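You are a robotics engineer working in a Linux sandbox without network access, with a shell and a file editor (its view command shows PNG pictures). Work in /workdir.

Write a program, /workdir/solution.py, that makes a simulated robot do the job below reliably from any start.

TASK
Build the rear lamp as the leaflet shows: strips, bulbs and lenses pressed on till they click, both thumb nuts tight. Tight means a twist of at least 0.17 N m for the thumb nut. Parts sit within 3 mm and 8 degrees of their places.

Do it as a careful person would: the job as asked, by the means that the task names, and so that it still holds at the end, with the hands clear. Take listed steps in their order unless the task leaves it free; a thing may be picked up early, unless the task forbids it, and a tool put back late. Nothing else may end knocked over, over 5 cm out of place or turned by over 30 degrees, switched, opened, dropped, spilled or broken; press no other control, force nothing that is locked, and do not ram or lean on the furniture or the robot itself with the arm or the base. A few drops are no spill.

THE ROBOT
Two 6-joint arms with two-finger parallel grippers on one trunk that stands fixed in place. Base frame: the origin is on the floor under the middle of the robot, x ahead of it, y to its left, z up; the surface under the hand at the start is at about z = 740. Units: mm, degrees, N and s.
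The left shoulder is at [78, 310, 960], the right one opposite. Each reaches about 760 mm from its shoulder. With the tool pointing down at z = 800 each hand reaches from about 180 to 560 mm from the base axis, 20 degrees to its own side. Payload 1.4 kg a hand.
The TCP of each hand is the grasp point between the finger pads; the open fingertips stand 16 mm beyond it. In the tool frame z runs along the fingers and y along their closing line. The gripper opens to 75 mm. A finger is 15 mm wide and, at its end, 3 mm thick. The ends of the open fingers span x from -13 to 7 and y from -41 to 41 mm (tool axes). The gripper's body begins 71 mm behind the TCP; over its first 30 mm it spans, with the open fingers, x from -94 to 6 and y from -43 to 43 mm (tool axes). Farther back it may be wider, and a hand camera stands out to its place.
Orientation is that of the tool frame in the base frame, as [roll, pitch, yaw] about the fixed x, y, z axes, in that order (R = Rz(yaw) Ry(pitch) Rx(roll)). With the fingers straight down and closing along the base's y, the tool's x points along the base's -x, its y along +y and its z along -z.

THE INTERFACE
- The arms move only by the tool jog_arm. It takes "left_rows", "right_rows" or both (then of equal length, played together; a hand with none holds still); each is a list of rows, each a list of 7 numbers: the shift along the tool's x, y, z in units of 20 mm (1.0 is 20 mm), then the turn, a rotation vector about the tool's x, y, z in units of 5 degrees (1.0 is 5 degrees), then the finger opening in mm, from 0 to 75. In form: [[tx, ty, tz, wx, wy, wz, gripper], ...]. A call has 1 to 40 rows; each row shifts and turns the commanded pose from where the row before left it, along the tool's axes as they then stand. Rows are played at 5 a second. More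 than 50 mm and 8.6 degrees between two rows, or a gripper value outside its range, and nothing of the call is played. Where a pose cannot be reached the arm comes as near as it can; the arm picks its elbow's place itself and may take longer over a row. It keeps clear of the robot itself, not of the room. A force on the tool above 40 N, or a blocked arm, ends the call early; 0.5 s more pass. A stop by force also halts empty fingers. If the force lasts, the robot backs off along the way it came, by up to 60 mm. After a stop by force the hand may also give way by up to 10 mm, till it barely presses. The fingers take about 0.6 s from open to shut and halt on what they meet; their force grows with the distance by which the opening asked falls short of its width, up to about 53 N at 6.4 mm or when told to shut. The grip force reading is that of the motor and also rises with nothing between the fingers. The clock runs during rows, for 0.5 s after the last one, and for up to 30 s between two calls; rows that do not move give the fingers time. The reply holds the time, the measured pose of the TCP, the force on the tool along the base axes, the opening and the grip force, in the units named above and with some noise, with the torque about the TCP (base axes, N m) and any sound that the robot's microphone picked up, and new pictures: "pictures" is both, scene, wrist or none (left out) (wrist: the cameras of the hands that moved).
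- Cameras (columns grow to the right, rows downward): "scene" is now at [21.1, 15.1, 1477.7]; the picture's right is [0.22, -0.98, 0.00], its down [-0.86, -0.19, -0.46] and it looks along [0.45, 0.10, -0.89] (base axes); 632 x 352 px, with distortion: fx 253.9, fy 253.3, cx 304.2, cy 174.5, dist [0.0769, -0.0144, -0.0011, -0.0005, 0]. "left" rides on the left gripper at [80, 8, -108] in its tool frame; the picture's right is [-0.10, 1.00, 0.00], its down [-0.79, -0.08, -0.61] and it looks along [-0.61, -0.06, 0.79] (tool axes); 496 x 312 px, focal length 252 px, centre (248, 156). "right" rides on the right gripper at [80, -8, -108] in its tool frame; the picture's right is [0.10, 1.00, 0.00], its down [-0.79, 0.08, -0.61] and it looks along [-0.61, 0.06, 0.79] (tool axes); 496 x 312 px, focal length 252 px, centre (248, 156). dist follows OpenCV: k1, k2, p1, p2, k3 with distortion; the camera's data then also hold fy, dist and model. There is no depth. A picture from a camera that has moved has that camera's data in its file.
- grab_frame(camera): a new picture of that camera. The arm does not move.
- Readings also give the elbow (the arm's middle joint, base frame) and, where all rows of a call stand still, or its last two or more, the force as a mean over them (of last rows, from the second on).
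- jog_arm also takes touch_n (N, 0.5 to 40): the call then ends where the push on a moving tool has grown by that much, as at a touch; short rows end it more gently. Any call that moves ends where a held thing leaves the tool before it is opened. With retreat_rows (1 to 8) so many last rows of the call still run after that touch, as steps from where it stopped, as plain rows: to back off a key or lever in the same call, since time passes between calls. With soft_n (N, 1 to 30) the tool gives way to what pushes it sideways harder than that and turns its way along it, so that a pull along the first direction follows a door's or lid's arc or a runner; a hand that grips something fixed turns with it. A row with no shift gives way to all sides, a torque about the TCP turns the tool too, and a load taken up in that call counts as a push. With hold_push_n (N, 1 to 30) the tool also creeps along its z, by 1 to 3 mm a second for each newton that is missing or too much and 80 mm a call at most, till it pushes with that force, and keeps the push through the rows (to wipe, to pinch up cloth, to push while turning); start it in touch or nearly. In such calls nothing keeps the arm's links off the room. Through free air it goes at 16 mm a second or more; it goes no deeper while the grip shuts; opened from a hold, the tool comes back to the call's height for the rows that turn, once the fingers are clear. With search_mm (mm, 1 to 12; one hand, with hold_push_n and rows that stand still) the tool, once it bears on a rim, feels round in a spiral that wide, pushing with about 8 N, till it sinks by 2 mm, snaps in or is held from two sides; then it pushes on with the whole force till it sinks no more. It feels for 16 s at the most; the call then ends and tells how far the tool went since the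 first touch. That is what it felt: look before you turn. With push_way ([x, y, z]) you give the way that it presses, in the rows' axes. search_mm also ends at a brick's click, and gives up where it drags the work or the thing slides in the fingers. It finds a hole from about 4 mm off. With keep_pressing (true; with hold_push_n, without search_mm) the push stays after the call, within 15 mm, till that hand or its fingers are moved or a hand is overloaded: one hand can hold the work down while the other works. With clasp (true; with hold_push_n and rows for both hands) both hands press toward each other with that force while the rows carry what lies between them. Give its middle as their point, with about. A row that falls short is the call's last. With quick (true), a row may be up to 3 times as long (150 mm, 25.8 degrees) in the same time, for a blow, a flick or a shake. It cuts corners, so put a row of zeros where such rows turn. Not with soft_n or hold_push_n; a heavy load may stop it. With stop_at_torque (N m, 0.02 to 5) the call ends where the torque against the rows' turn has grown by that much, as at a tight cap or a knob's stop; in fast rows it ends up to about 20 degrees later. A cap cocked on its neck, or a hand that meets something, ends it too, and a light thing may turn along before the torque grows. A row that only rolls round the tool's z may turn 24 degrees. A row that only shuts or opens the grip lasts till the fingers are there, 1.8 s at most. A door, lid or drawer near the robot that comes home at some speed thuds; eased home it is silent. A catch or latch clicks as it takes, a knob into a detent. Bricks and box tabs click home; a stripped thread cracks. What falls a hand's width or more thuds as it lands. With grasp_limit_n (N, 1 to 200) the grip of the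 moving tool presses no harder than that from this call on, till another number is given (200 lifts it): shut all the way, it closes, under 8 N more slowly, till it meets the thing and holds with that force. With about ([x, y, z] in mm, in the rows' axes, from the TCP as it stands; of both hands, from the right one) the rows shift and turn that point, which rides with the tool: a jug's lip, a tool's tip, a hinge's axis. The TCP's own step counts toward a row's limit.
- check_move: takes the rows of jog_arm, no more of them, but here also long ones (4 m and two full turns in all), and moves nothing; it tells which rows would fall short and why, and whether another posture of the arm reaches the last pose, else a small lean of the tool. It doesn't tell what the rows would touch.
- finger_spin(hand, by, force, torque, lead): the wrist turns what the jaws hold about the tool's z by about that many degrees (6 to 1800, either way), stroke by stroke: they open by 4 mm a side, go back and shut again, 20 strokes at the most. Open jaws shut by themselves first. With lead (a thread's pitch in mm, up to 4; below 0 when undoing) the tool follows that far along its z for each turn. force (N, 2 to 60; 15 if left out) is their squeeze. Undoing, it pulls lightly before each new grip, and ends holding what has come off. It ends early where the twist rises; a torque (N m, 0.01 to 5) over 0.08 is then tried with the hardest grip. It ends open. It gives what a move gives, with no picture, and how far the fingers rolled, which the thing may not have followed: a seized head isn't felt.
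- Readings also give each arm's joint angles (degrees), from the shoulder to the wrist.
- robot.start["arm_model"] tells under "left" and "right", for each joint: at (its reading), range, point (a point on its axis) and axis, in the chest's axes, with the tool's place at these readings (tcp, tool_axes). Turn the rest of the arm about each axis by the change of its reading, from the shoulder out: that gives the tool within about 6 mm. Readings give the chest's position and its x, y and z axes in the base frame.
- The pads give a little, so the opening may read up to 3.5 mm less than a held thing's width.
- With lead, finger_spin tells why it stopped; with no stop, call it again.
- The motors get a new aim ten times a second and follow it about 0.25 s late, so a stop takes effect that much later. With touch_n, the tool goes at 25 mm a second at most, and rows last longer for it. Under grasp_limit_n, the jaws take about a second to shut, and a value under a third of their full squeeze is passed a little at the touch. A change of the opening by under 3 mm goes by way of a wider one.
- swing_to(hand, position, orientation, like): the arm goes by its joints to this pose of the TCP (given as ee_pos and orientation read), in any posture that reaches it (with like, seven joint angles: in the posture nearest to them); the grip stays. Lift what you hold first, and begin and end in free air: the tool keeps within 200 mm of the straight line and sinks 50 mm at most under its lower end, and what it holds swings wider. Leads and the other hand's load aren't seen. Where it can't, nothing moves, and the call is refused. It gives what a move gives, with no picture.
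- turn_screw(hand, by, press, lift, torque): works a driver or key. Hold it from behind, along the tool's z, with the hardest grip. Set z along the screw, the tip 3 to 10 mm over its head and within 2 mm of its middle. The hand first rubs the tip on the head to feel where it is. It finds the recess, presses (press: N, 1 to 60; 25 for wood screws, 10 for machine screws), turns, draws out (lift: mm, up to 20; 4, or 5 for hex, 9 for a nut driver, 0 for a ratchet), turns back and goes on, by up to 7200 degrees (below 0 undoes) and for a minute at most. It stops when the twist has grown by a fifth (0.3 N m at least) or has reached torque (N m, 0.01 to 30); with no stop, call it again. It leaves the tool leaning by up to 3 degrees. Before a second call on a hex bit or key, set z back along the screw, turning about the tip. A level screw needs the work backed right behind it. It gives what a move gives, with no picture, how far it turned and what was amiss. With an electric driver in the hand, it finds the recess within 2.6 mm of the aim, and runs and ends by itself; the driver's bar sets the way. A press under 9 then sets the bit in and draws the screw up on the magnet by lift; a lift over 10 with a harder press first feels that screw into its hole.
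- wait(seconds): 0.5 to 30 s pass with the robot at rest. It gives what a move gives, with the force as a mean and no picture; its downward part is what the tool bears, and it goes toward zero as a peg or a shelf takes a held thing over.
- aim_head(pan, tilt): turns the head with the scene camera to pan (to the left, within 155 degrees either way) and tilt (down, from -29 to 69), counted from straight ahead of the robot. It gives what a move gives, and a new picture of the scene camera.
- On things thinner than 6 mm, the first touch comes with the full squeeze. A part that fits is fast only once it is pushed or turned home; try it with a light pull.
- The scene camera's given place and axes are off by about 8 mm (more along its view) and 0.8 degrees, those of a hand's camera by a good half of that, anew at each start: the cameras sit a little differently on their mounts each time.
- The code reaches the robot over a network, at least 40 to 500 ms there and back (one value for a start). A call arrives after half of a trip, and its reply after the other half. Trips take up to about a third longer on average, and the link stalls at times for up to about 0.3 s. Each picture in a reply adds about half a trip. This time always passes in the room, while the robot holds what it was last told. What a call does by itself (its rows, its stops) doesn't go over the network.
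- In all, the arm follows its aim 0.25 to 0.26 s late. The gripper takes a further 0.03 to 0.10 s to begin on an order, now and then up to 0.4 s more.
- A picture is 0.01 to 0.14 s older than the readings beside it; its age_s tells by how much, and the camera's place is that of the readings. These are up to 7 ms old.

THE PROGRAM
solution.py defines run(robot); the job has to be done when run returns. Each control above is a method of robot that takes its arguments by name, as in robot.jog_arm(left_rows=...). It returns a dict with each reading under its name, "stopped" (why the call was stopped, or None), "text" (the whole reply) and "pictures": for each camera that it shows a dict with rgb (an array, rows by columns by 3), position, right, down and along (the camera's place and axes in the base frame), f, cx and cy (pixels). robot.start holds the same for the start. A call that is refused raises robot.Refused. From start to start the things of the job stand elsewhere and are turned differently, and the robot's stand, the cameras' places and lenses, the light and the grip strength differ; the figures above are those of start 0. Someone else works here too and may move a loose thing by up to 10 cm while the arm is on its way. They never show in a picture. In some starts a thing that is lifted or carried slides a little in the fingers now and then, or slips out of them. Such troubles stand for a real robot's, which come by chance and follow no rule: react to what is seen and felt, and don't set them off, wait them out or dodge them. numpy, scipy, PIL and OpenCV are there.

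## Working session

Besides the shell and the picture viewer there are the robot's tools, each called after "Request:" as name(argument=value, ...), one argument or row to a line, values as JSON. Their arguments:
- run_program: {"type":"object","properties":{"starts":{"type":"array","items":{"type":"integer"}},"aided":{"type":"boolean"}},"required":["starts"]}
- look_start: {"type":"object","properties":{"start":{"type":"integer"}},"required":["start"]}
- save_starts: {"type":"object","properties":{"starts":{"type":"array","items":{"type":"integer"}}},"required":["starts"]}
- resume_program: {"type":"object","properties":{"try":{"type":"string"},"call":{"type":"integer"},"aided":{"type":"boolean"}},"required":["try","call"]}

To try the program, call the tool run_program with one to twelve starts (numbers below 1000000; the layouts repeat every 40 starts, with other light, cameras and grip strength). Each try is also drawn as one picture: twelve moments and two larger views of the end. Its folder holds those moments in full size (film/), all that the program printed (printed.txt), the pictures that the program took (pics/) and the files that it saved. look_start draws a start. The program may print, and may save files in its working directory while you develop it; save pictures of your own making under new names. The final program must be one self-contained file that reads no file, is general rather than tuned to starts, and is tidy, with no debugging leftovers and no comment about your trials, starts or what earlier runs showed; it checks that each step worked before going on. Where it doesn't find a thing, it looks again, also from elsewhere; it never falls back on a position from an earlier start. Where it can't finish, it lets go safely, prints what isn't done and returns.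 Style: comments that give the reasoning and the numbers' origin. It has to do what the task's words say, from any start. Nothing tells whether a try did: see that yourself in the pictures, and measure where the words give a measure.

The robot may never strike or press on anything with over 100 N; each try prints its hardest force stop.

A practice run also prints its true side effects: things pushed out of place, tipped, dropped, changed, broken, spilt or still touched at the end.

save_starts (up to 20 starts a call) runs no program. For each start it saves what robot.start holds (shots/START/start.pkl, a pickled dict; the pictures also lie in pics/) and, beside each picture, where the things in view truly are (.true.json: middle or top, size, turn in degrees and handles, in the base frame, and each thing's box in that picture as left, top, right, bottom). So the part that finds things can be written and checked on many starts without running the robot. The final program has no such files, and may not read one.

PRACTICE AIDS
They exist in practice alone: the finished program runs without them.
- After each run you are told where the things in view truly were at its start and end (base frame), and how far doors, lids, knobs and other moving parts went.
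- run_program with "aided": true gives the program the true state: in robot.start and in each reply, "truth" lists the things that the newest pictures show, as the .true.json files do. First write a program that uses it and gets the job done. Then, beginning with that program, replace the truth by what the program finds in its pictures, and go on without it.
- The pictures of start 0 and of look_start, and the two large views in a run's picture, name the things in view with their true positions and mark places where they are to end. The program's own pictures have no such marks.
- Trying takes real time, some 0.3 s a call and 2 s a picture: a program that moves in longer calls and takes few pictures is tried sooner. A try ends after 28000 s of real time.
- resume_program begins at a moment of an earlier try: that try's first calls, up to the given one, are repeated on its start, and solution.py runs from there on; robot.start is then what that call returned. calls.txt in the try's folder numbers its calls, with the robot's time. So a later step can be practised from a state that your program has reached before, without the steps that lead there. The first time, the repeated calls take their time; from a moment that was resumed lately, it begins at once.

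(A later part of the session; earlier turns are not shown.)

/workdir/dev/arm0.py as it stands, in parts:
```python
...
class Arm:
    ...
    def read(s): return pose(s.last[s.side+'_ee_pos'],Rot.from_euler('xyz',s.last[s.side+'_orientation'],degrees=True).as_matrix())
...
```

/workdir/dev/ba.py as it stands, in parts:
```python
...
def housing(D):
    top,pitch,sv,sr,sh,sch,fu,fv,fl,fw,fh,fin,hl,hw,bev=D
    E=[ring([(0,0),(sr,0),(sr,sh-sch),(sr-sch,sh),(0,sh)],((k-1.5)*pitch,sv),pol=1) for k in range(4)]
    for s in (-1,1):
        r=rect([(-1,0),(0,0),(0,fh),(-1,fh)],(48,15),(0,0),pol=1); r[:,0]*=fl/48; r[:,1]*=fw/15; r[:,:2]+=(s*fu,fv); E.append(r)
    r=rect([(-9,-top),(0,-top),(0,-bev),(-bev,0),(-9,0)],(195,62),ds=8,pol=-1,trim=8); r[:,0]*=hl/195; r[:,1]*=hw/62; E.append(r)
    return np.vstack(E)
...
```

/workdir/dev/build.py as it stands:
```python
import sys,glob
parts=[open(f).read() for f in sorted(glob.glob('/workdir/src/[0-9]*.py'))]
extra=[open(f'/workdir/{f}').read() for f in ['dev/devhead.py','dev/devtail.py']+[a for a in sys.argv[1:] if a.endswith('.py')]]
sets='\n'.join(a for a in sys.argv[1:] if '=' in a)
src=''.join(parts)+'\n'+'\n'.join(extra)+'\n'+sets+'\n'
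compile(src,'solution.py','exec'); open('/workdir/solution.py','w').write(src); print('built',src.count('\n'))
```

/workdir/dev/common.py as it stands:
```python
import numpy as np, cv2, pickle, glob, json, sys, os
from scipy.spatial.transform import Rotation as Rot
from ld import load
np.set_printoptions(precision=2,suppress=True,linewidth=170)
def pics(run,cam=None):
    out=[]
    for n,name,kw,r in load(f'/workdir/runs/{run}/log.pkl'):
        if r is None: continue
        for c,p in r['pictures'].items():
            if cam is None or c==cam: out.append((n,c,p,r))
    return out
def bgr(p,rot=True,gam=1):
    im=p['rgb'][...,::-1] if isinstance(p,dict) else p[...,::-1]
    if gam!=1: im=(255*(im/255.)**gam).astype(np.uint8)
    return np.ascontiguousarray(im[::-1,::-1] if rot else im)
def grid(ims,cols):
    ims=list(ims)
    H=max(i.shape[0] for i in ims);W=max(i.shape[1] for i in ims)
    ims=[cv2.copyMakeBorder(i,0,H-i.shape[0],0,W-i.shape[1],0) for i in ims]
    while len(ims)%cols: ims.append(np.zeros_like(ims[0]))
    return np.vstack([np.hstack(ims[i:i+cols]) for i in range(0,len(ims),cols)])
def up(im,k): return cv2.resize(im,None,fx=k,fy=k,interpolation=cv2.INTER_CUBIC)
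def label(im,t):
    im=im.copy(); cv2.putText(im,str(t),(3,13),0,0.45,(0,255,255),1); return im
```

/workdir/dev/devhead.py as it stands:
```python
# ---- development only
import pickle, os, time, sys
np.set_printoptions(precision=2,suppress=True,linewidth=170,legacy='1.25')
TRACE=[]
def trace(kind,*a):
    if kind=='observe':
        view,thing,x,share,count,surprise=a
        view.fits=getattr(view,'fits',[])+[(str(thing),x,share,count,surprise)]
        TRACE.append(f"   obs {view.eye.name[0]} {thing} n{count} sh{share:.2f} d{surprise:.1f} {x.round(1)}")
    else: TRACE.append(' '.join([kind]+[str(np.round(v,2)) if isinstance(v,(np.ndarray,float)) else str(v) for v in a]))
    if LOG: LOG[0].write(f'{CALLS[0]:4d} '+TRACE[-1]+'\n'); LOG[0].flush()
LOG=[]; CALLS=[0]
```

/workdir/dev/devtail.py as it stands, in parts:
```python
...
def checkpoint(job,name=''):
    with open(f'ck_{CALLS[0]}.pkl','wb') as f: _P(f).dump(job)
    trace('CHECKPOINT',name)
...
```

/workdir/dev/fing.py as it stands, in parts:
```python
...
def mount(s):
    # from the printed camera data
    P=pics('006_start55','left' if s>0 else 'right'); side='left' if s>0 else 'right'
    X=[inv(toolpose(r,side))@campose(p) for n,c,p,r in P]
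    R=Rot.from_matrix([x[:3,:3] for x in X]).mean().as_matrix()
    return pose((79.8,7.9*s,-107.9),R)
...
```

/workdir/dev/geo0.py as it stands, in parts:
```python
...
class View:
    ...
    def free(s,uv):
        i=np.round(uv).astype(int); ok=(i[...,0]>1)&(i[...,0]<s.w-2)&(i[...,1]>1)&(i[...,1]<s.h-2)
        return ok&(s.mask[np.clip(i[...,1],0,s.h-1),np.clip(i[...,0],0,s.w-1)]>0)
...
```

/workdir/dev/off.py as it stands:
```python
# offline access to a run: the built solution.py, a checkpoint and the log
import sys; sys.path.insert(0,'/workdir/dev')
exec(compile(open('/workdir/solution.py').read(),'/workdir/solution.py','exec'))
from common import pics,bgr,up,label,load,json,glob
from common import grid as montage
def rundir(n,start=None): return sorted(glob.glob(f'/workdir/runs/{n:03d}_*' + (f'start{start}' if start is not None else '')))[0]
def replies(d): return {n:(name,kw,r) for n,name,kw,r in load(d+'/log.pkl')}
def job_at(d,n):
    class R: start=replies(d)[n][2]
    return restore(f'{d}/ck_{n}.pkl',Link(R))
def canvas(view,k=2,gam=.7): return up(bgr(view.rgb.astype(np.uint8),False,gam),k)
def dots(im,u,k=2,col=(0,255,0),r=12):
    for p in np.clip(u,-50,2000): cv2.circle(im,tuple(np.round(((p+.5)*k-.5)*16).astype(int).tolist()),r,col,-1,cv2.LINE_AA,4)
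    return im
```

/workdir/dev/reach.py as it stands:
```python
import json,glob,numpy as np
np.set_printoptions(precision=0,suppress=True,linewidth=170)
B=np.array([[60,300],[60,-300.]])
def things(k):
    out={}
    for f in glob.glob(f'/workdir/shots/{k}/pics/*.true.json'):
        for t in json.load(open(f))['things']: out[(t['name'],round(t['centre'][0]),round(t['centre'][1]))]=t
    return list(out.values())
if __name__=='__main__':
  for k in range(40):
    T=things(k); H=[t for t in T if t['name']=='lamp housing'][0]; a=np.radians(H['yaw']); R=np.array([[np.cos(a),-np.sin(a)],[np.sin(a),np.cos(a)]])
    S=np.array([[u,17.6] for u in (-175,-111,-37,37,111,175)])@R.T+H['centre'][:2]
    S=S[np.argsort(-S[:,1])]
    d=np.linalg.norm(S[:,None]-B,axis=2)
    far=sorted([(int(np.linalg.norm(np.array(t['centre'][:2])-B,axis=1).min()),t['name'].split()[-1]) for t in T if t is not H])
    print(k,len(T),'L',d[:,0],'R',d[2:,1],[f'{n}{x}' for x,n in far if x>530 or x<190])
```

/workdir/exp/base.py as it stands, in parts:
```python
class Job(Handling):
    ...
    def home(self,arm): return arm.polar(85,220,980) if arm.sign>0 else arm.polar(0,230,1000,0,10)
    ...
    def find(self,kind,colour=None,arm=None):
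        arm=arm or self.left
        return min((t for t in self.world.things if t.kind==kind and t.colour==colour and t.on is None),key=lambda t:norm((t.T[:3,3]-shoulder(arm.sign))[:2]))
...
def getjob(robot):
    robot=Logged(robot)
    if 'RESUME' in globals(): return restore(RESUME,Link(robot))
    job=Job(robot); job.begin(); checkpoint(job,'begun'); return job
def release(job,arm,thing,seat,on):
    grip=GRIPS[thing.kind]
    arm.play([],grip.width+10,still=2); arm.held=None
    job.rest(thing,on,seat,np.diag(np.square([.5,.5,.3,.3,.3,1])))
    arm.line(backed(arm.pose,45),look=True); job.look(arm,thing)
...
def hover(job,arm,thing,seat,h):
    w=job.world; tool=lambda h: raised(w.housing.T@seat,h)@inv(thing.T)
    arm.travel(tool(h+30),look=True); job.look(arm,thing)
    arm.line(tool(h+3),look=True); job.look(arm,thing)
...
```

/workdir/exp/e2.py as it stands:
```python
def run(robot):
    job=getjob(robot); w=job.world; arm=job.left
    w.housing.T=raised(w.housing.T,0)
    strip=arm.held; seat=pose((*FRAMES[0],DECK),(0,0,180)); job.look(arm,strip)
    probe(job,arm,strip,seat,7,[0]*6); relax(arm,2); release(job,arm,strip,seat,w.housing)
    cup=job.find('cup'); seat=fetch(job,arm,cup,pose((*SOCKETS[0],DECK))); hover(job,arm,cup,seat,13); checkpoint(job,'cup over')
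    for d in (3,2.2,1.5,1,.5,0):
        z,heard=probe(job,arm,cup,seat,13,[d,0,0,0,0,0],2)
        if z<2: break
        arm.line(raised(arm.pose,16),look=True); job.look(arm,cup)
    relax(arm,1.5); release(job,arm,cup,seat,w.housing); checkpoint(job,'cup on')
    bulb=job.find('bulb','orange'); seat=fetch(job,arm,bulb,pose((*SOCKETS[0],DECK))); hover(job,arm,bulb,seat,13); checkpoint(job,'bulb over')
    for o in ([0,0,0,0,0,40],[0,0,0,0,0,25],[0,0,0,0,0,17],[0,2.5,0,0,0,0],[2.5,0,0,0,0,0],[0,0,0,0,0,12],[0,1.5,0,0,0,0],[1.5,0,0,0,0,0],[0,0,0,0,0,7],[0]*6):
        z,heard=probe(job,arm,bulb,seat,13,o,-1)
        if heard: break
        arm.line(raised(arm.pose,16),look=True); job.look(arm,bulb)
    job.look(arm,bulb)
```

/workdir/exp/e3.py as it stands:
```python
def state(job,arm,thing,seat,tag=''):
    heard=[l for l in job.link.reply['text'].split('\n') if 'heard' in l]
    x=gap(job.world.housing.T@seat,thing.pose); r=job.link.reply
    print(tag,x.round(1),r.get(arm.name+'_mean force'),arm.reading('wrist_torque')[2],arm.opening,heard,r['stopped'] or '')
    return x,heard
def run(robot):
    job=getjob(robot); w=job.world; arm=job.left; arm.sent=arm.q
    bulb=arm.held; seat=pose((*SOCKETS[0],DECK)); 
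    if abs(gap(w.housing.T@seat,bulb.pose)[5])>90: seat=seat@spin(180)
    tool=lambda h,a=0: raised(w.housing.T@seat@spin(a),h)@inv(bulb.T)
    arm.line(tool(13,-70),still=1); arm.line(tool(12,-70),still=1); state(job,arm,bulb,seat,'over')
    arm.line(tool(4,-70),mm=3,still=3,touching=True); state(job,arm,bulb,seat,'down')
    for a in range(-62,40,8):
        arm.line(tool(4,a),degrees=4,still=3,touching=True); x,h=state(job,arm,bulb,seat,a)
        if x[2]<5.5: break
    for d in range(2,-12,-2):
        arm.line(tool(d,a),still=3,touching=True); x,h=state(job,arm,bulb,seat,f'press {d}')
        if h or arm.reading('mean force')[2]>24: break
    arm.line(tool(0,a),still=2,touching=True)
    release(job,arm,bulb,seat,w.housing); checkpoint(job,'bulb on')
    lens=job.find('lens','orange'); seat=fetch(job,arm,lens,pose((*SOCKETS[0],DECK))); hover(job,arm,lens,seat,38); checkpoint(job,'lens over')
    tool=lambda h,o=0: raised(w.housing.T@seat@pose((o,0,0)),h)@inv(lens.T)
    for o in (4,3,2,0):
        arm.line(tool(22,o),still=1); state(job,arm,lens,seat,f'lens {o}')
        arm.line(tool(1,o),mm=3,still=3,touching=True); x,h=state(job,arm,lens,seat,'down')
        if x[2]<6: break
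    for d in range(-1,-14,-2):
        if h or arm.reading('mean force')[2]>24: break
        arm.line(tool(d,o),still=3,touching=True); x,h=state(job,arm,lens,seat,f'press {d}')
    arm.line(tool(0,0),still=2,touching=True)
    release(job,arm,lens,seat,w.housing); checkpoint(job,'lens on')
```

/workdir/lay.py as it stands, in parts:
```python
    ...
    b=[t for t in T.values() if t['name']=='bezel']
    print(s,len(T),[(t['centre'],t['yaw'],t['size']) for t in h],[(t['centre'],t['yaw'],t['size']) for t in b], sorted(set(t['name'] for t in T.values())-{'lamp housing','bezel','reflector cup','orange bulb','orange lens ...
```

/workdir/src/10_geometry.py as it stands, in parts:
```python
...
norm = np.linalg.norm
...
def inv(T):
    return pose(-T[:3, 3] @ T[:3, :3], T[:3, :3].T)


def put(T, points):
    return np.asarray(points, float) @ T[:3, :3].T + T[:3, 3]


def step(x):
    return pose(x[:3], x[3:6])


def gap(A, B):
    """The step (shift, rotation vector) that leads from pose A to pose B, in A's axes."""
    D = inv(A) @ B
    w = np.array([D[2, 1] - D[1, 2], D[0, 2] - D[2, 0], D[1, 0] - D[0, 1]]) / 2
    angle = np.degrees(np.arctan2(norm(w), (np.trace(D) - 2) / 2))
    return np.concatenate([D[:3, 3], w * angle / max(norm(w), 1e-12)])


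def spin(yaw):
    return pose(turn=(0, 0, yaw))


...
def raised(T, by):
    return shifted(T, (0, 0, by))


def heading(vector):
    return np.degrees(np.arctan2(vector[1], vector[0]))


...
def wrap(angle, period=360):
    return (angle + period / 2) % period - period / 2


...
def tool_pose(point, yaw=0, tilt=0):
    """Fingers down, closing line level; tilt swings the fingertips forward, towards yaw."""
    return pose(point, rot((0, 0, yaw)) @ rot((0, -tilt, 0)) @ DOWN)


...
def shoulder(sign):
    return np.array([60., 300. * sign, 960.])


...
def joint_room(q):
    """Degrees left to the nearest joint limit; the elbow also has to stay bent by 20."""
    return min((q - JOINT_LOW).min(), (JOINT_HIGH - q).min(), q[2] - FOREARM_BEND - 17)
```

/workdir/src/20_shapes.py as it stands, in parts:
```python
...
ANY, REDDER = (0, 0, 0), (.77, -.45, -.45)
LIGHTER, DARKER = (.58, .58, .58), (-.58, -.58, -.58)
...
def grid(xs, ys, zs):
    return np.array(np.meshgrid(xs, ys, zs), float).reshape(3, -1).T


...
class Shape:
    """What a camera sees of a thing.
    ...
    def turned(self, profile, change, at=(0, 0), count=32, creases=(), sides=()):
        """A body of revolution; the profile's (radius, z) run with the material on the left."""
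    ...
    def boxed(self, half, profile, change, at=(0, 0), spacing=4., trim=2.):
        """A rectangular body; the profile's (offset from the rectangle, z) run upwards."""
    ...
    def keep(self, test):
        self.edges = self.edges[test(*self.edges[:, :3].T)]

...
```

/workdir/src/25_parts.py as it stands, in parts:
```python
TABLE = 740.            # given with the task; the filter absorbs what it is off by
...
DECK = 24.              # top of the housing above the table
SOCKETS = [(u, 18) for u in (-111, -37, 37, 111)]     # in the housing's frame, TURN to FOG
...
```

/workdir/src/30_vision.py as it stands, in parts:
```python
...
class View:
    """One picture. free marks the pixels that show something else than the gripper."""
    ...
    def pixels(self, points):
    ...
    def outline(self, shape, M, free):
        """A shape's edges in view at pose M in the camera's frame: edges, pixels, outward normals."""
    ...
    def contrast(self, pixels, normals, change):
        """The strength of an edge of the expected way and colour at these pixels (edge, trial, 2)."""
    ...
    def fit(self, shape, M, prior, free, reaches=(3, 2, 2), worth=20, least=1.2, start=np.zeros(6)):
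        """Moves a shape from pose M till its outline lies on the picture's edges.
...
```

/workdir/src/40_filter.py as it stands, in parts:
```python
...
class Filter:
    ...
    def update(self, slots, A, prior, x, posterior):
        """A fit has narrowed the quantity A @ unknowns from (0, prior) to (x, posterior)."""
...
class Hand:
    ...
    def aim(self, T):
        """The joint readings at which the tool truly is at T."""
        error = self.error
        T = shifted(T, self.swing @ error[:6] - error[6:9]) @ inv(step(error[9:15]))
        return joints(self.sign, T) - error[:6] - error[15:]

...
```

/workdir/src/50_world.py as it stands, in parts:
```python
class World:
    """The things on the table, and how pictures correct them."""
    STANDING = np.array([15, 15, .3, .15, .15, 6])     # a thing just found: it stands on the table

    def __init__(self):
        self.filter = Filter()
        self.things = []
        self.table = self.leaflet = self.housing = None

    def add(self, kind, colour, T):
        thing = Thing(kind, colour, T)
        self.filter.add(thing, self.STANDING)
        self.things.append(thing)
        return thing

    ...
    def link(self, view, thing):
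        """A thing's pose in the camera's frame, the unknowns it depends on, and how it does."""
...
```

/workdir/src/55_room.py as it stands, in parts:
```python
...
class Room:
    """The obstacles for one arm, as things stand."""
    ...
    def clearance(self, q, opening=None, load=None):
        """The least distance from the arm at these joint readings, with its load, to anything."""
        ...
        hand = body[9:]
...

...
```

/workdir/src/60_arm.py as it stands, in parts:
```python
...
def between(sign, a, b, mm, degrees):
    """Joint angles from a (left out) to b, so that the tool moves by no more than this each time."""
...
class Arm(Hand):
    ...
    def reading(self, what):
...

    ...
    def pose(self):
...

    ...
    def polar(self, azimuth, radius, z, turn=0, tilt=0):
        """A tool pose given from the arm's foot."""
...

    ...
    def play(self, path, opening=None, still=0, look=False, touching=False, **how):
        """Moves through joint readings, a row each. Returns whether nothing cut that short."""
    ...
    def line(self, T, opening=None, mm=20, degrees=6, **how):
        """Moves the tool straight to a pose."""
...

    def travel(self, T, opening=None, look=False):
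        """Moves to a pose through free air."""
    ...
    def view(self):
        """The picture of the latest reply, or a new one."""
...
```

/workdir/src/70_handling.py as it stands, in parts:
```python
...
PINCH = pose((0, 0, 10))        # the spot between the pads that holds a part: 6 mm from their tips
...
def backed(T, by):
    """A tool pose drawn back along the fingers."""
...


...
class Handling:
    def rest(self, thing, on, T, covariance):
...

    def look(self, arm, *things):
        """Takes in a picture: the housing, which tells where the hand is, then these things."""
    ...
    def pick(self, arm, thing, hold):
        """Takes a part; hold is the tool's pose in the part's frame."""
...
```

```bash
cd /workdir; cat > exp/e4.py <<'E'
exec(open('/workdir/exp/e3.py').read().split('def run')[0])
def run(robot):
    job=getjob(robot); w=job.world; arm=job.left; arm.sent=arm.q
    bulb=job.find('bulb','orange'); home=bulb.T.copy(); az=heading(home[:3,3]-shoulder(1))
    for i,(yaw,tilt) in enumerate(((0,30),(30,30),(60,30),(-30,30),(-60,20),(15,45),(-15,30))):
        hold=inv(bulb.T)@tool_pose(put(bulb.T,(0,0,25.5)),az+yaw,tilt)@inv(PINCH)
        if Room(w,arm,[bulb]).clearance(arm.aim(bulb.T@hold),33)<1 or joint_room(arm.aim(bulb.T@hold))<2: print('skip',yaw); continue
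        T0=bulb.T.copy(); job.pick(arm,bulb,hold)
        T=pose(put(w.housing.T,(0,-40,DECK+14)),(0,0,heading(T0[:3,0])-az-yaw+heading(w.housing.T[:3,0])+(0,180)[0]+40))
        arm.travel(T@inv(bulb.T),look=True); job.look(arm,bulb); checkpoint(job,f'over deck {yaw} {tilt}')
        tr=[t for t in job.link.reply['truth'] if t['name']=='orange bulb']; print(CALLS[0],yaw,tilt,tr and (tr[0]['centre'],tr[0]['yaw'],tr[0]['tilt']),put(bulb.pose,(0,0,17)).round(1),round(heading(bulb.pose[:3,0])))
        if i==6: break
        arm.travel(raised(T0,12)@inv(bulb.T),look=True); job.look(arm,bulb)
        arm.line(raised(T0,-2)@inv(bulb.T),mm=4,still=3,touching=True); print('  set',(bulb.pose[:3,3]-T0[:3,3]).round(1),arm.reading('mean force'))
        T=bulb.pose; arm.play([],33,still=3); arm.held=None
        job.rest(bulb,None,pose((*T[:2,3],TABLE),(0,0,heading(T[:3,0]))),np.diag(np.square([1,1,.3,.2,.2,2])))
        arm.line(backed(arm.pose,50),look=True); job.look(arm,bulb)
        tr=[t for t in job.link.reply['truth'] if t['name']=='orange bulb']; print('  ',tr and (tr[0]['centre'],tr[0]['yaw'],tr[0]['tilt']))
    seat=pose((*SOCKETS[0],DECK))
    seat=min((seat,seat@spin(180)),key=lambda s:abs(arm.aim(w.housing.T@s@inv(bulb.T))[5])); hover(job,arm,bulb,seat,13); checkpoint(job,'bulb over')
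    tool=lambda h,a=0: raised(w.housing.T@seat@spin(a),h)@inv(bulb.T)
    for d in (11,4,1,-1,-3,-5,-7,-9,-11):
        arm.line(tool(d),mm=3,still=3,touching=True); x,h=state(job,arm,bulb,seat,f'press {d}')
        if h or arm.reading('mean force')[2]>24: break
    arm.line(tool(0),still=2,touching=True)
    release(job,arm,bulb,seat,w.housing); checkpoint(job,'bulb on')
E
python dev/build.py exp/base.py exp/e4.py "RESUME='/workdir/runs/011_start0/ck_56.pkl'"
```

```text
built 1308
```

Request:
resume_program(
  try="011_start0",
  call=56,
  aided=true,
)

```text
start 0: the program ran to its end; ended at 271 s after 81 calls; force stops 0; side effects: none; picture: runs/013_start0/film.png
truly, at the start (base frame, mm): lamp housing middle [435.0, 150.0, 764.0], turned -90.0 degrees; reflector cup middle [550.0, 251.0, 747.0], turned -39.0 degrees; reflector cup middle [522.0, 471.0, 747.0], turned 138.0 degrees; reflector cup middle [577.0, -154.0, 747.0], turned -86.0 degrees; reflector cup middle [578.0, 25.0, 747.0], turned 146.0 degrees; bezel middle [299.0, 129.0, 744.0], turned 91.0 degrees; orange bulb middle [336.0, -102.0, 757.0], turned 132.0 degrees; orange lens middle [431.0, 419.0, 760.0], turned -159.0 degrees; red bulb middle [556.0, -266.0, 757.0], turned -157.0 degrees; red lens middle [618.0, 500.0, 760.0], turned -163.0 degrees; white bulb middle [375.0, -73.0, 757.0], turned 111.0 degrees; clear lens middle [252.0, 453.0, 760.0], turned 125.0 degrees; red bulb middle [379.0, -198.0, 757.0], turned -54.0 degrees; red lens middle [463.0, 556.0, 760.0], turned 178.0 degrees; thumb nut middle [533.0, 118.0, 747.0], turned 91.0 degrees; reflex strip middle [357.0, 574.0, 747.0], turned 152.0 degrees
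truly, at the end (base frame, mm): lamp housing middle [435.0, 150.0, 764.0], turned -90.0 degrees; reflector cup middle [453.0, 260.0, 771.0], turned -106.0 degrees; reflector cup middle [522.0, 471.0, 747.0], turned 138.0 degrees; reflector cup middle [577.0, -154.0, 747.0], turned -86.0 degrees; reflector cup middle [578.0, 25.0, 747.0], turned 146.0 degrees; bezel middle [299.0, 129.0, 744.0], turned 91.0 degrees; orange bulb middle [453.0, 261.0, 781.0], turned -89.0 degrees; orange lens middle [431.0, 419.0, 760.0], turned -159.0 degrees; red bulb middle [556.0, -266.0, 757.0], turned -157.0 degrees; red lens middle [618.0, 500.0, 760.0], turned -163.0 degrees; white bulb middle [375.0, -73.0, 757.0], turned 111.0 degrees; clear lens middle [252.0, 453.0, 760.0], turned 125.0 degrees; red bulb middle [379.0, -198.0, 757.0], turned -54.0 degrees; red lens middle [463.0, 556.0, 760.0], turned 178.0 degrees; thumb nut middle [533.0, 118.0, 747.0], turned 91.0 degrees; reflex strip middle [394.0, 250.0, 771.0], turned 89.0 degrees
64 0 30 ([394.0, 151.0, 799.0], 139.0, 1) [394.1 150.6 798.8] 137
  set [ 1.  -2.9  0.7] [-0.63, 0.61, 4.91]
   ([338.0, -105.0, 757.0], 134.0, 0)
74 30 30 ([395.0, 150.0, 796.0], 110.0, 0) [393.8 150.1 795.8] 108
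  set [ 2.4 -1.   1.2] [-1.02, 1.07, 2.75]
   ([341.0, -107.0, 757.0], 134.0, 0)
85 60 30 ([395.0, 150.0, 796.0], 80.0, 0) [394.8 150.6 796.1] 78
  set [-0.1  0.1  0.2] [-0.73, -0.12, 5.12]
   ([341.0, -108.0, 757.0], 133.0, 0)
95 -30 30 ([394.0, 148.0, 797.0], 168.0, 1) [393.4 149.4 796.8] 167
  set [-0.4 -1.3  0.2] [-2.33, 3.19, 6.51]
   ([341.0, -112.0, 757.0], 132.0, 0)
108 -60 20 ([396.0, 149.0, 799.0], -162.0, 3) [395.1 150.1 798.9] -164
  set [ 0.3 -0.6  0. ] [-0.52, 0.71, 6.63]
   ([341.0, -113.0, 757.0], 133.0, 0)
118 15 45 ([394.0, 151.0, 796.0], 123.0, 2) [394.2 151.7 794.9] 123
  set [ 0.3 -1.   0.6] [-0.56, 0.61, 2.1]
   ([341.0, -114.0, 757.0], 132.0, 0)
128 -15 30 ([394.0, 150.0, 796.0], 152.0, 1) [393.2 151.8 796.4] 152
press 11 [ 0.2  0.1 12.  -0.  -0.2 -0.2] [-0.08, 0.07, 0.75] 0.0 16.5 [] 
press 4 [ 0.3 -0.6  4.9 -0.3 -0.2 -0.1] [-0.52, -0.25, 1.01] -0.01 16.5 [] 
press 1 [ 0.  -0.5  1.7 -0.2 -0.2 -0.1] [-1.67, 0.08, 1.65] -0.01 16.5 [] 
press -1 [ 0.8 -1.3  0.4 -0.3 -0.3 -0.2] [-0.95, 0.07, 2.74] 0.05 16.5 ['heard: snap']
```

```bash
cd /workdir/dev; cat > t27.py <<'E'
from off import *
d=rundir(13); R=replies(d); ims=[]
for n in (64,74,85,95,108,118,128):
    job=job_at(d,n); arm=job.left; v=View(R[n][2]['pictures']['left']); b=arm.held
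    c=v.pixels(put(inv(arm.mount)@b.T,(0,0,12))).round().astype(int)
    im=canvas(v,1,.8)[c[1]-38:c[1]+38,c[0]-32:c[0]+32]
    ims.append(cv2.resize(im,None,fx=5,fy=5,interpolation=cv2.INTER_CUBIC))
    eye=inv(b.T)@arm.mount; print(n,heading(eye[:3,3]),np.degrees(np.arctan2(eye[2,3],norm(eye[:2,3]))))
ims.append(np.zeros_like(ims[0]))
cv2.imwrite('/workdir/v.png',np.vstack([np.hstack(ims[:4]),np.hstack(ims[4:])]))
E
OMP_NUM_THREADS=1 python t27.py
```

```text
64 -11.03154618108681 32.96583639155551
74 18.521263633577885 32.77389459704563
85 48.4340375042847 33.02747702330646
95 -41.563887159576915 33.638863683316394
108 -71.50825941693843 42.49702236379452
118 3.2701939145204713 19.055615552380207
128 -26.130881605746715 33.04993735346008
```

View /workdir/v.png

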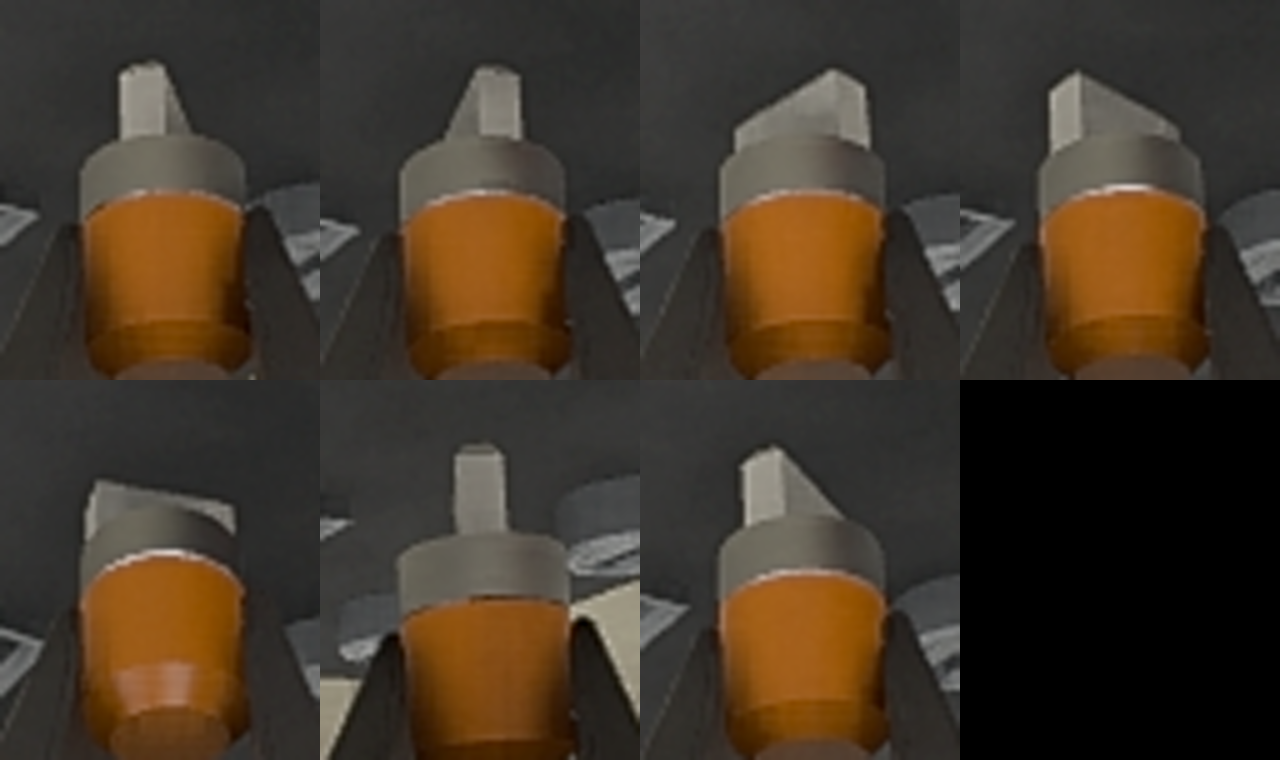

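```bash
cd /workdir/dev; cat > t28.py <<'E'
from off import *
from scipy.optimize import least_squares
d=rundir(13); R=replies(d); data=[]
def bladed(a=8,b=2.5,z0=9.5,r=9,z1=17,rc=8.65,z2=30.6,r3=5.5):
    shape=Shape()
    shape.turned([(0,z0),(r,z0),(r,z1),(0,z1)],ANY,count=32,sides=[1]); shape.keep(lambda x,y,z:z<z1-.1)
    shape.turned([(0,z1),(rc,z1),(rc,z2),(r3,34),(0,34)],ANY,count=32,sides=[1,2])
    shape.boxed((a,b),[(-1,0),(0,0),(0,9)],LIGHTER,spacing=1.5,trim=.8)
    for x,y in grid((-1,1),(-1,1),[0])[:,:2]: shape.add(grid([a*x],[b*y],np.arange(1,9,1.5)),(x,0,0),(0,y,0),LIGHTER)
    shape.drums=[(r+.3,z0,z0+1)]
    return shape
for n in (64,74,85,95,108,118,128):
    job=job_at(d,n); arm=job.left; v=arm.view(); b=arm.held
    tr=[t for t in R[n][2]['truth'] if t['name']=='orange bulb'][0]
    M=inv(arm.mount)@b.T@spin(wrap(tr['yaw']-heading(b.pose[:3,0])))
    data.append([v,M])
prior=np.diag(np.square([1,1,1,1.5,1.5,.5]))
p=np.array([8,2.5,9.5,9,17,8.65,30.6,5.5])
from scipy.optimize import minimize
def cost(p):
    s=bladed(*p); c=0;m=0
    for v,M in data:
        e,at,nn=v.outline(s,M,v.free)
        st=v.contrast(at[:,None],nn,e[:,9:12])[:,0]; c-=np.sqrt(np.clip(st,0,60)).mean()
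    return c
for it in range(3):
    for D in data:
        x,P,sh,n=D[0].fit(bladed(*p),D[1],prior,D[0].free,(3,2,2),40); D[1]=D[1]@step(x)
        if it==0: print(x,sh,n)
    p=minimize(cost,p,method='Powell',options=dict(xtol=.02,ftol=1e-3,maxfev=500,direc=np.eye(8)*.2)).x; print(p,cost(p))
ims=[]
for v,M in data:
    c=v.pixels(put(M,(0,0,12))).round().astype(int)
    im=cv2.resize(canvas(v,1,.8),None,fx=5,fy=5,interpolation=cv2.INTER_CUBIC); dots(im,v.outline(bladed(*p),M,v.free)[1],5,r=24)
    ims.append(im[5*(c[1]-38):5*(c[1]+38),5*(c[0]-32):5*(c[0]+32)])
ims.append(np.zeros_like(ims[0]))
cv2.imwrite('/workdir/v.png',np.vstack([np.hstack(ims[:4]),np.hstack(ims[4:])]))
E
OMP_NUM_THREADS=1 python t28.py
```

```text
[-1.54  0.58 -0.16  0.73  2.31 -0.  ] 0.8222222222222222 45
[-1.39 -0.94  0.1  -2.13  2.21 -0.27] 0.8695652173913043 46
[-1.2  -1.52 -0.16 -2.47  0.73 -0.37] 0.875 48
[-1.04  1.17  0.37  2.06  2.65  0.23] 0.8627450980392157 51
[-0.18  0.46  0.29  1.3   0.51 -0.  ] 0.673469387755102 49
[ 0.14 -0.58 -0.29 -0.91 -2.01  0.15] 0.8135593220338984 59
[-1.4   1.01  0.31  1.94  2.95  0.08] 0.8627450980392156 51
[ 7.9   2.31  9.41  9.02 17.2   8.93 31.02  5.78] -33.64398029302954
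[ 7.91  2.38  9.49  9.04 17.17  9.03 31.08  5.93] -34.79002462770553
[ 7.92  2.4   9.39  9.15 17.36  9.26 31.29  5.94] -34.86452273689058
```

View /workdir/v.png

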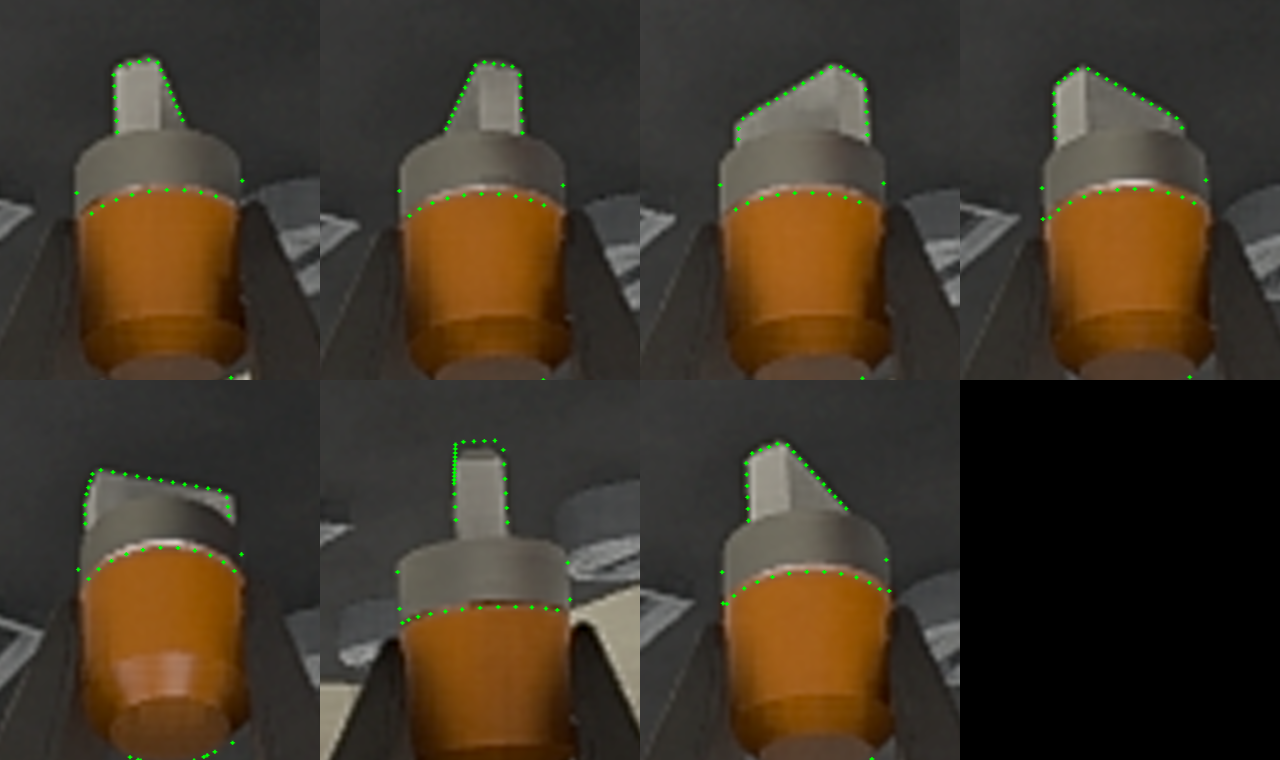

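```bash
cd /workdir/dev; cat > t28.py <<'E'
from off import *
d=rundir(13); R=replies(d); data=[]
def bladed(a=8,b=2.5,z0=9.5,z1=17,rc=8.8,z2=30.6,r3=5.5,r=9):
    shape=Shape()
    shape.turned([(0,z0),(r,z0),(r,z1),(0,z1)],ANY,count=32,sides=[1]); shape.keep(lambda x,y,z:z<z1-.1)
    shape.turned([(0,z1),(rc,z1),(rc,z2),(r3,34),(0,34)],ANY,count=32,sides=[1,2])
    shape.boxed((a,b),[(-1,0),(0,0),(0,9)],LIGHTER,spacing=1.5,trim=.8)
    for x,y in grid((-1,1),(-1,1),[0])[:,:2]: shape.add(grid([a*x],[b*y],np.arange(1,9,1.5)),(x,0,0),(0,y,0),LIGHTER)
    shape.drums=[(r,z0,z0+1)]
    return shape
for n in (64,74,85,95,108,118,128):
    job=job_at(d,n); arm=job.left; v=arm.view(); b=arm.held; v.free[2:-2,2:-2]=1
    tr=[t for t in R[n][2]['truth'] if t['name']=='orange bulb'][0]
    M=inv(arm.mount)@b.T@spin(wrap(tr['yaw']-heading(b.pose[:3,0])))
    data.append([v,M,M.copy()])
prior=np.diag(np.square([1.5,1.5,1.5,2,2,.5]))
p=np.array([8,2.5,9.5,17,8.8,30.6,5.5])
from scipy.optimize import minimize
def cost(p):
    s=bladed(*p); c=0;m=0
    for v,M,_ in data:
        e,at,nn=v.outline(s,M,v.free)
        st=v.contrast(at[:,None],nn,e[:,9:12])[:,0]; c-=np.sqrt(np.clip(st,0,60)).mean()
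    return c
for it in range(4):
    for D in data:
        x,P,sh,n=D[0].fit(bladed(*p),D[2],prior,D[0].free,(4,3,2,2),40,start=gap(D[2],D[1])); D[1]=D[2]@step(x)
        if it==3: print(x,sh,n,np.sqrt(np.diag(P)), put(inv(job.left.mount@D[1]),PINCH[:3,3]))
    p=minimize(cost,p,method='Powell',options=dict(xtol=.02,ftol=1e-3,maxfev=400,direc=np.eye(7)*.2)).x; print(p,cost(p))
ims=[]
for v,M,_ in data:
    c=v.pixels(put(M,(0,0,17))).round().astype(int)
    im=cv2.resize(canvas(v,1,.8),None,fx=5,fy=5,interpolation=cv2.INTER_CUBIC); dots(im,v.outline(bladed(*p),M,v.free)[1],5,r=24)
    ims.append(im[5*(c[1]-40):5*(c[1]+40),5*(c[0]-28):5*(c[0]+28)])
ims.append(np.zeros_like(ims[0]))
cv2.imwrite('/workdir/v.png',np.vstack([np.hstack(ims[:4]),np.hstack(ims[4:])]))
E
OMP_NUM_THREADS=1 python t28.py
```

```text
[ 7.94  2.38  9.68 16.84  8.63 30.83  5.78] -30.348091166335987
[ 7.81  2.33  9.63 16.84  8.66 30.84  5.82] -30.362974739338657
[ 7.76  2.31  9.51 16.84  8.74 30.84  5.86] -30.35570088538298
[-1.93  0.75 -0.78  0.49 -0.14  0.14] 0.8292682926829269 82 [0.74 0.18 0.37 0.25 0.74 0.44] [ 1.02 -0.33 24.63]
[-1.68 -1.12 -0.56 -1.53 -0.14 -0.23] 0.8658536585365854 82 [0.77 0.22 0.37 0.26 0.7  0.44] [ 0.73 -0.02 25.34]
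[-0.9  -1.57 -0.35 -1.55 -0.4  -0.07] 0.8117647058823529 85 [0.59 0.56 0.44 0.39 0.49 0.47] [ 0.5   0.03 24.71]
[-1.38  1.9  -0.43  1.6   0.73  0.18] 0.8690476190476191 84 [0.58 0.52 0.44 0.38 0.47 0.47] [-0.   -0.16 26.62]
[ 0.03  2.1   0.05  4.18 -0.16 -0.06] 0.7976190476190478 84 [0.26 0.71 0.67 0.43 0.3  0.47] [-0.66  1.66 24.67]
[-2.18 -0.67 -0.28 -1.18 -1.86 -0.06] 0.7674418604651162 86 [0.92 0.08 0.13 0.26 0.81 0.4 ] [ 2.97 -0.1  26.63]
[-2.03  1.49 -0.53  1.29  1.06  0.19] 0.8554216867469878 83 [0.66 0.33 0.4  0.3  0.56 0.45] [-0.26 -0.07 26.72]
[ 7.65  2.34  9.59 16.84  8.73 30.84  6.06] -30.343007431715865
```

View /workdir/v.png

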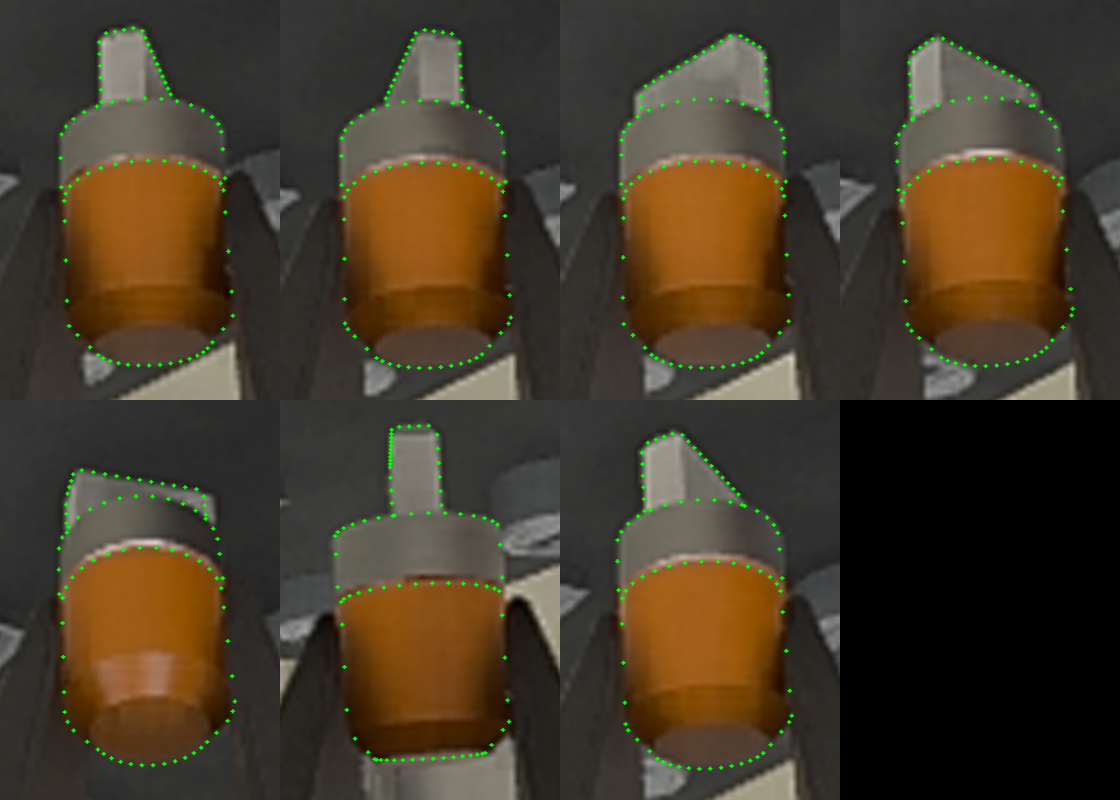

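```bash
cd /workdir/dev; python - <<'E'
from reach import *
import collections
names=collections.Counter()
for k in range(40):
    T=things(k); names.update(t['name'] for t in T)
    far=sorted([(int(np.linalg.norm(np.array(t['centre'][:2])-B,axis=1).min()),t['name'].split()[-1],'LR'[np.linalg.norm(np.array(t['centre'][:2])-B,axis=1).argmin()],t['centre'][:2],t['foot_top_z'][0]) for t in T if t['name'] not in('lamp housing','leaflet')])
    o=[f'{n}{x}{a}{np.array(c)}' for x,n,a,c,z in far if x>640 or x<175]+[f'{n}z{z}' for x,n,a,c,z in far if z!=740]
    if o: print(k,len(T),*o)
print(names)
E
```

```text
1 16 bezel163L[223. 289.]
2 16 cup660L[648. 601.] lens720L[654. 707.]
5 16 bezel163L[223. 297.]
6 16 bulb654R[667. -56.] cup670L[669.  20.] lens678L[644. 646.]
7 16 bulbz746.0
12 16 bulbz746.0
19 16 lens650L[658. 555.] cup721L[781. 306.]
20 16 bulb144L[186. 230.]
21 16 lens642L[555. 709.] bulbz746.0
22 16 nut644L[654.  50.] lens646L[677. 494.] cup679L[733. 395.]
25 16 strip652L[500. 782.] cup705L[652. 684.]
27 16 bulb165R[ 225. -290.]
28 16 bezel127L[161. 378.]
29 16 bulb669R[697. -94.]
30 16 bulb164R[ 217. -250.]
31 16 cup681R[688. -35.]
33 16 bulb173L[220. 232.] nut710L[727.  54.]
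36 16 lens743L[701. 676.]
37 16 lens651L[648. 580.]
Counter({'reflector cup': 155, 'red bulb': 79, 'red lens': 77, 'thumb nut': 51, 'reflex strip': 41, 'lamp housing': 40, 'bezel': 40, 'orange lens': 40, 'clear lens': 40, 'white bulb': 39, 'orange bulb': 38})
```

```bash
cd /workdir; cat > exp/e5.py <<'E'
def run(robot):
    job=getjob(robot); w=job.world; arm=job.right; arm.sent=arm.q; job.left.sent=job.left.q
    print([(str(t),t.pose[:2,3].round().tolist()) for t in w.things if t.pose[1,3]<-150], w.table.T[:2,3])
    for tilt in (55,65,75):
        az=-12; T=arm.polar(az,600,TABLE+95,0,tilt)
        arm.play(between(-1,arm.sent,arm.aim(arm.polar(az,500,950,0,tilt)),40,8),20); arm.line(T,still=2,look=True)
        z=95
        while z>20:
            z-=3; arm.line(arm.polar(az,600,TABLE+z,0,tilt),still=3,touching=True); F=arm.reading('mean force')
            if z<95 and F[2]>3: print(tilt,z,arm.pose[2,3]-TABLE,F,arm.reading('wrist_torque'),gap(T,arm.pose)[3:])
            if F[2]>8: break
        arm.line(arm.polar(az,600,TABLE+120,0,tilt))
E
python dev/build.py exp/base.py exp/e5.py "RESUME='/workdir/runs/011_start0/ck_56.pkl'"
```

```text
built 1294
```

Request:
resume_program(
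  try="011_start0",
  call=56,
)

```text
start 0: the program ran to its end; ended at 209 s after 65 calls; force stops 0; side effects: none; picture: runs/014_start0/film.png
truly, at the start (base frame, mm): lamp housing middle [435.0, 150.0, 764.0], turned -90.0 degrees; reflector cup middle [550.0, 251.0, 747.0], turned -39.0 degrees; reflector cup middle [522.0, 471.0, 747.0], turned 138.0 degrees; reflector cup middle [577.0, -154.0, 747.0], turned -86.0 degrees; reflector cup middle [578.0, 25.0, 747.0], turned 146.0 degrees; bezel middle [299.0, 129.0, 744.0], turned 91.0 degrees; orange bulb middle [336.0, -102.0, 757.0], turned 132.0 degrees; orange lens middle [431.0, 419.0, 760.0], turned -159.0 degrees; red bulb middle [556.0, -266.0, 757.0], turned -157.0 degrees; red lens middle [618.0, 500.0, 760.0], turned -163.0 degrees; white bulb middle [375.0, -73.0, 757.0], turned 111.0 degrees; clear lens middle [252.0, 453.0, 760.0], turned 125.0 degrees; red bulb middle [379.0, -198.0, 757.0], turned -54.0 degrees; red lens middle [463.0, 556.0, 760.0], turned 178.0 degrees; thumb nut middle [533.0, 118.0, 747.0], turned 91.0 degrees; reflex strip middle [357.0, 574.0, 747.0], turned 152.0 degrees
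truly, at the end (base frame, mm): lamp housing middle [435.0, 150.0, 764.0], turned -90.0 degrees; reflector cup middle [453.0, 260.0, 771.0], turned -106.0 degrees; reflector cup middle [522.0, 471.0, 747.0], turned 138.0 degrees; reflector cup middle [577.0, -154.0, 747.0], turned -86.0 degrees; reflector cup middle [578.0, 25.0, 747.0], turned 146.0 degrees; bezel middle [299.0, 129.0, 744.0], turned 91.0 degrees; orange bulb middle [336.0, -102.0, 757.0], turned 132.0 degrees; orange lens middle [431.0, 419.0, 760.0], turned -159.0 degrees; red bulb middle [556.0, -266.0, 757.0], turned -157.0 degrees; red lens middle [618.0, 500.0, 760.0], turned -163.0 degrees; white bulb middle [375.0, -73.0, 757.0], turned 111.0 degrees; red bulb middle [379.0, -198.0, 757.0], turned -54.0 degrees; thumb nut middle [533.0, 118.0, 747.0], turned 91.0 degrees; reflex strip middle [394.0, 250.0, 771.0], turned 89.0 degrees; thumb nut middle [249.0, -111.0, 747.0], turned 52.0 degrees; reflex strip middle [282.0, -217.0, 747.0], turned 92.0 degrees
[('cup', [577.0, -154.0]), ('red bulb', [556.0, -266.0]), ('red bulb', [379.0, -198.0])] [526.49 148.18]
65 35 38.4005185864537 [-6.44, 1.3, 9.24] [0.27, 1.29, 0.03] [0.02 0.08 0.22]
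75 62 64.09682577426292 [-5.5, 1.43, 10.42] [0.34, 1.75, -0.02] [ 0.14  0.18 -0.02]
```

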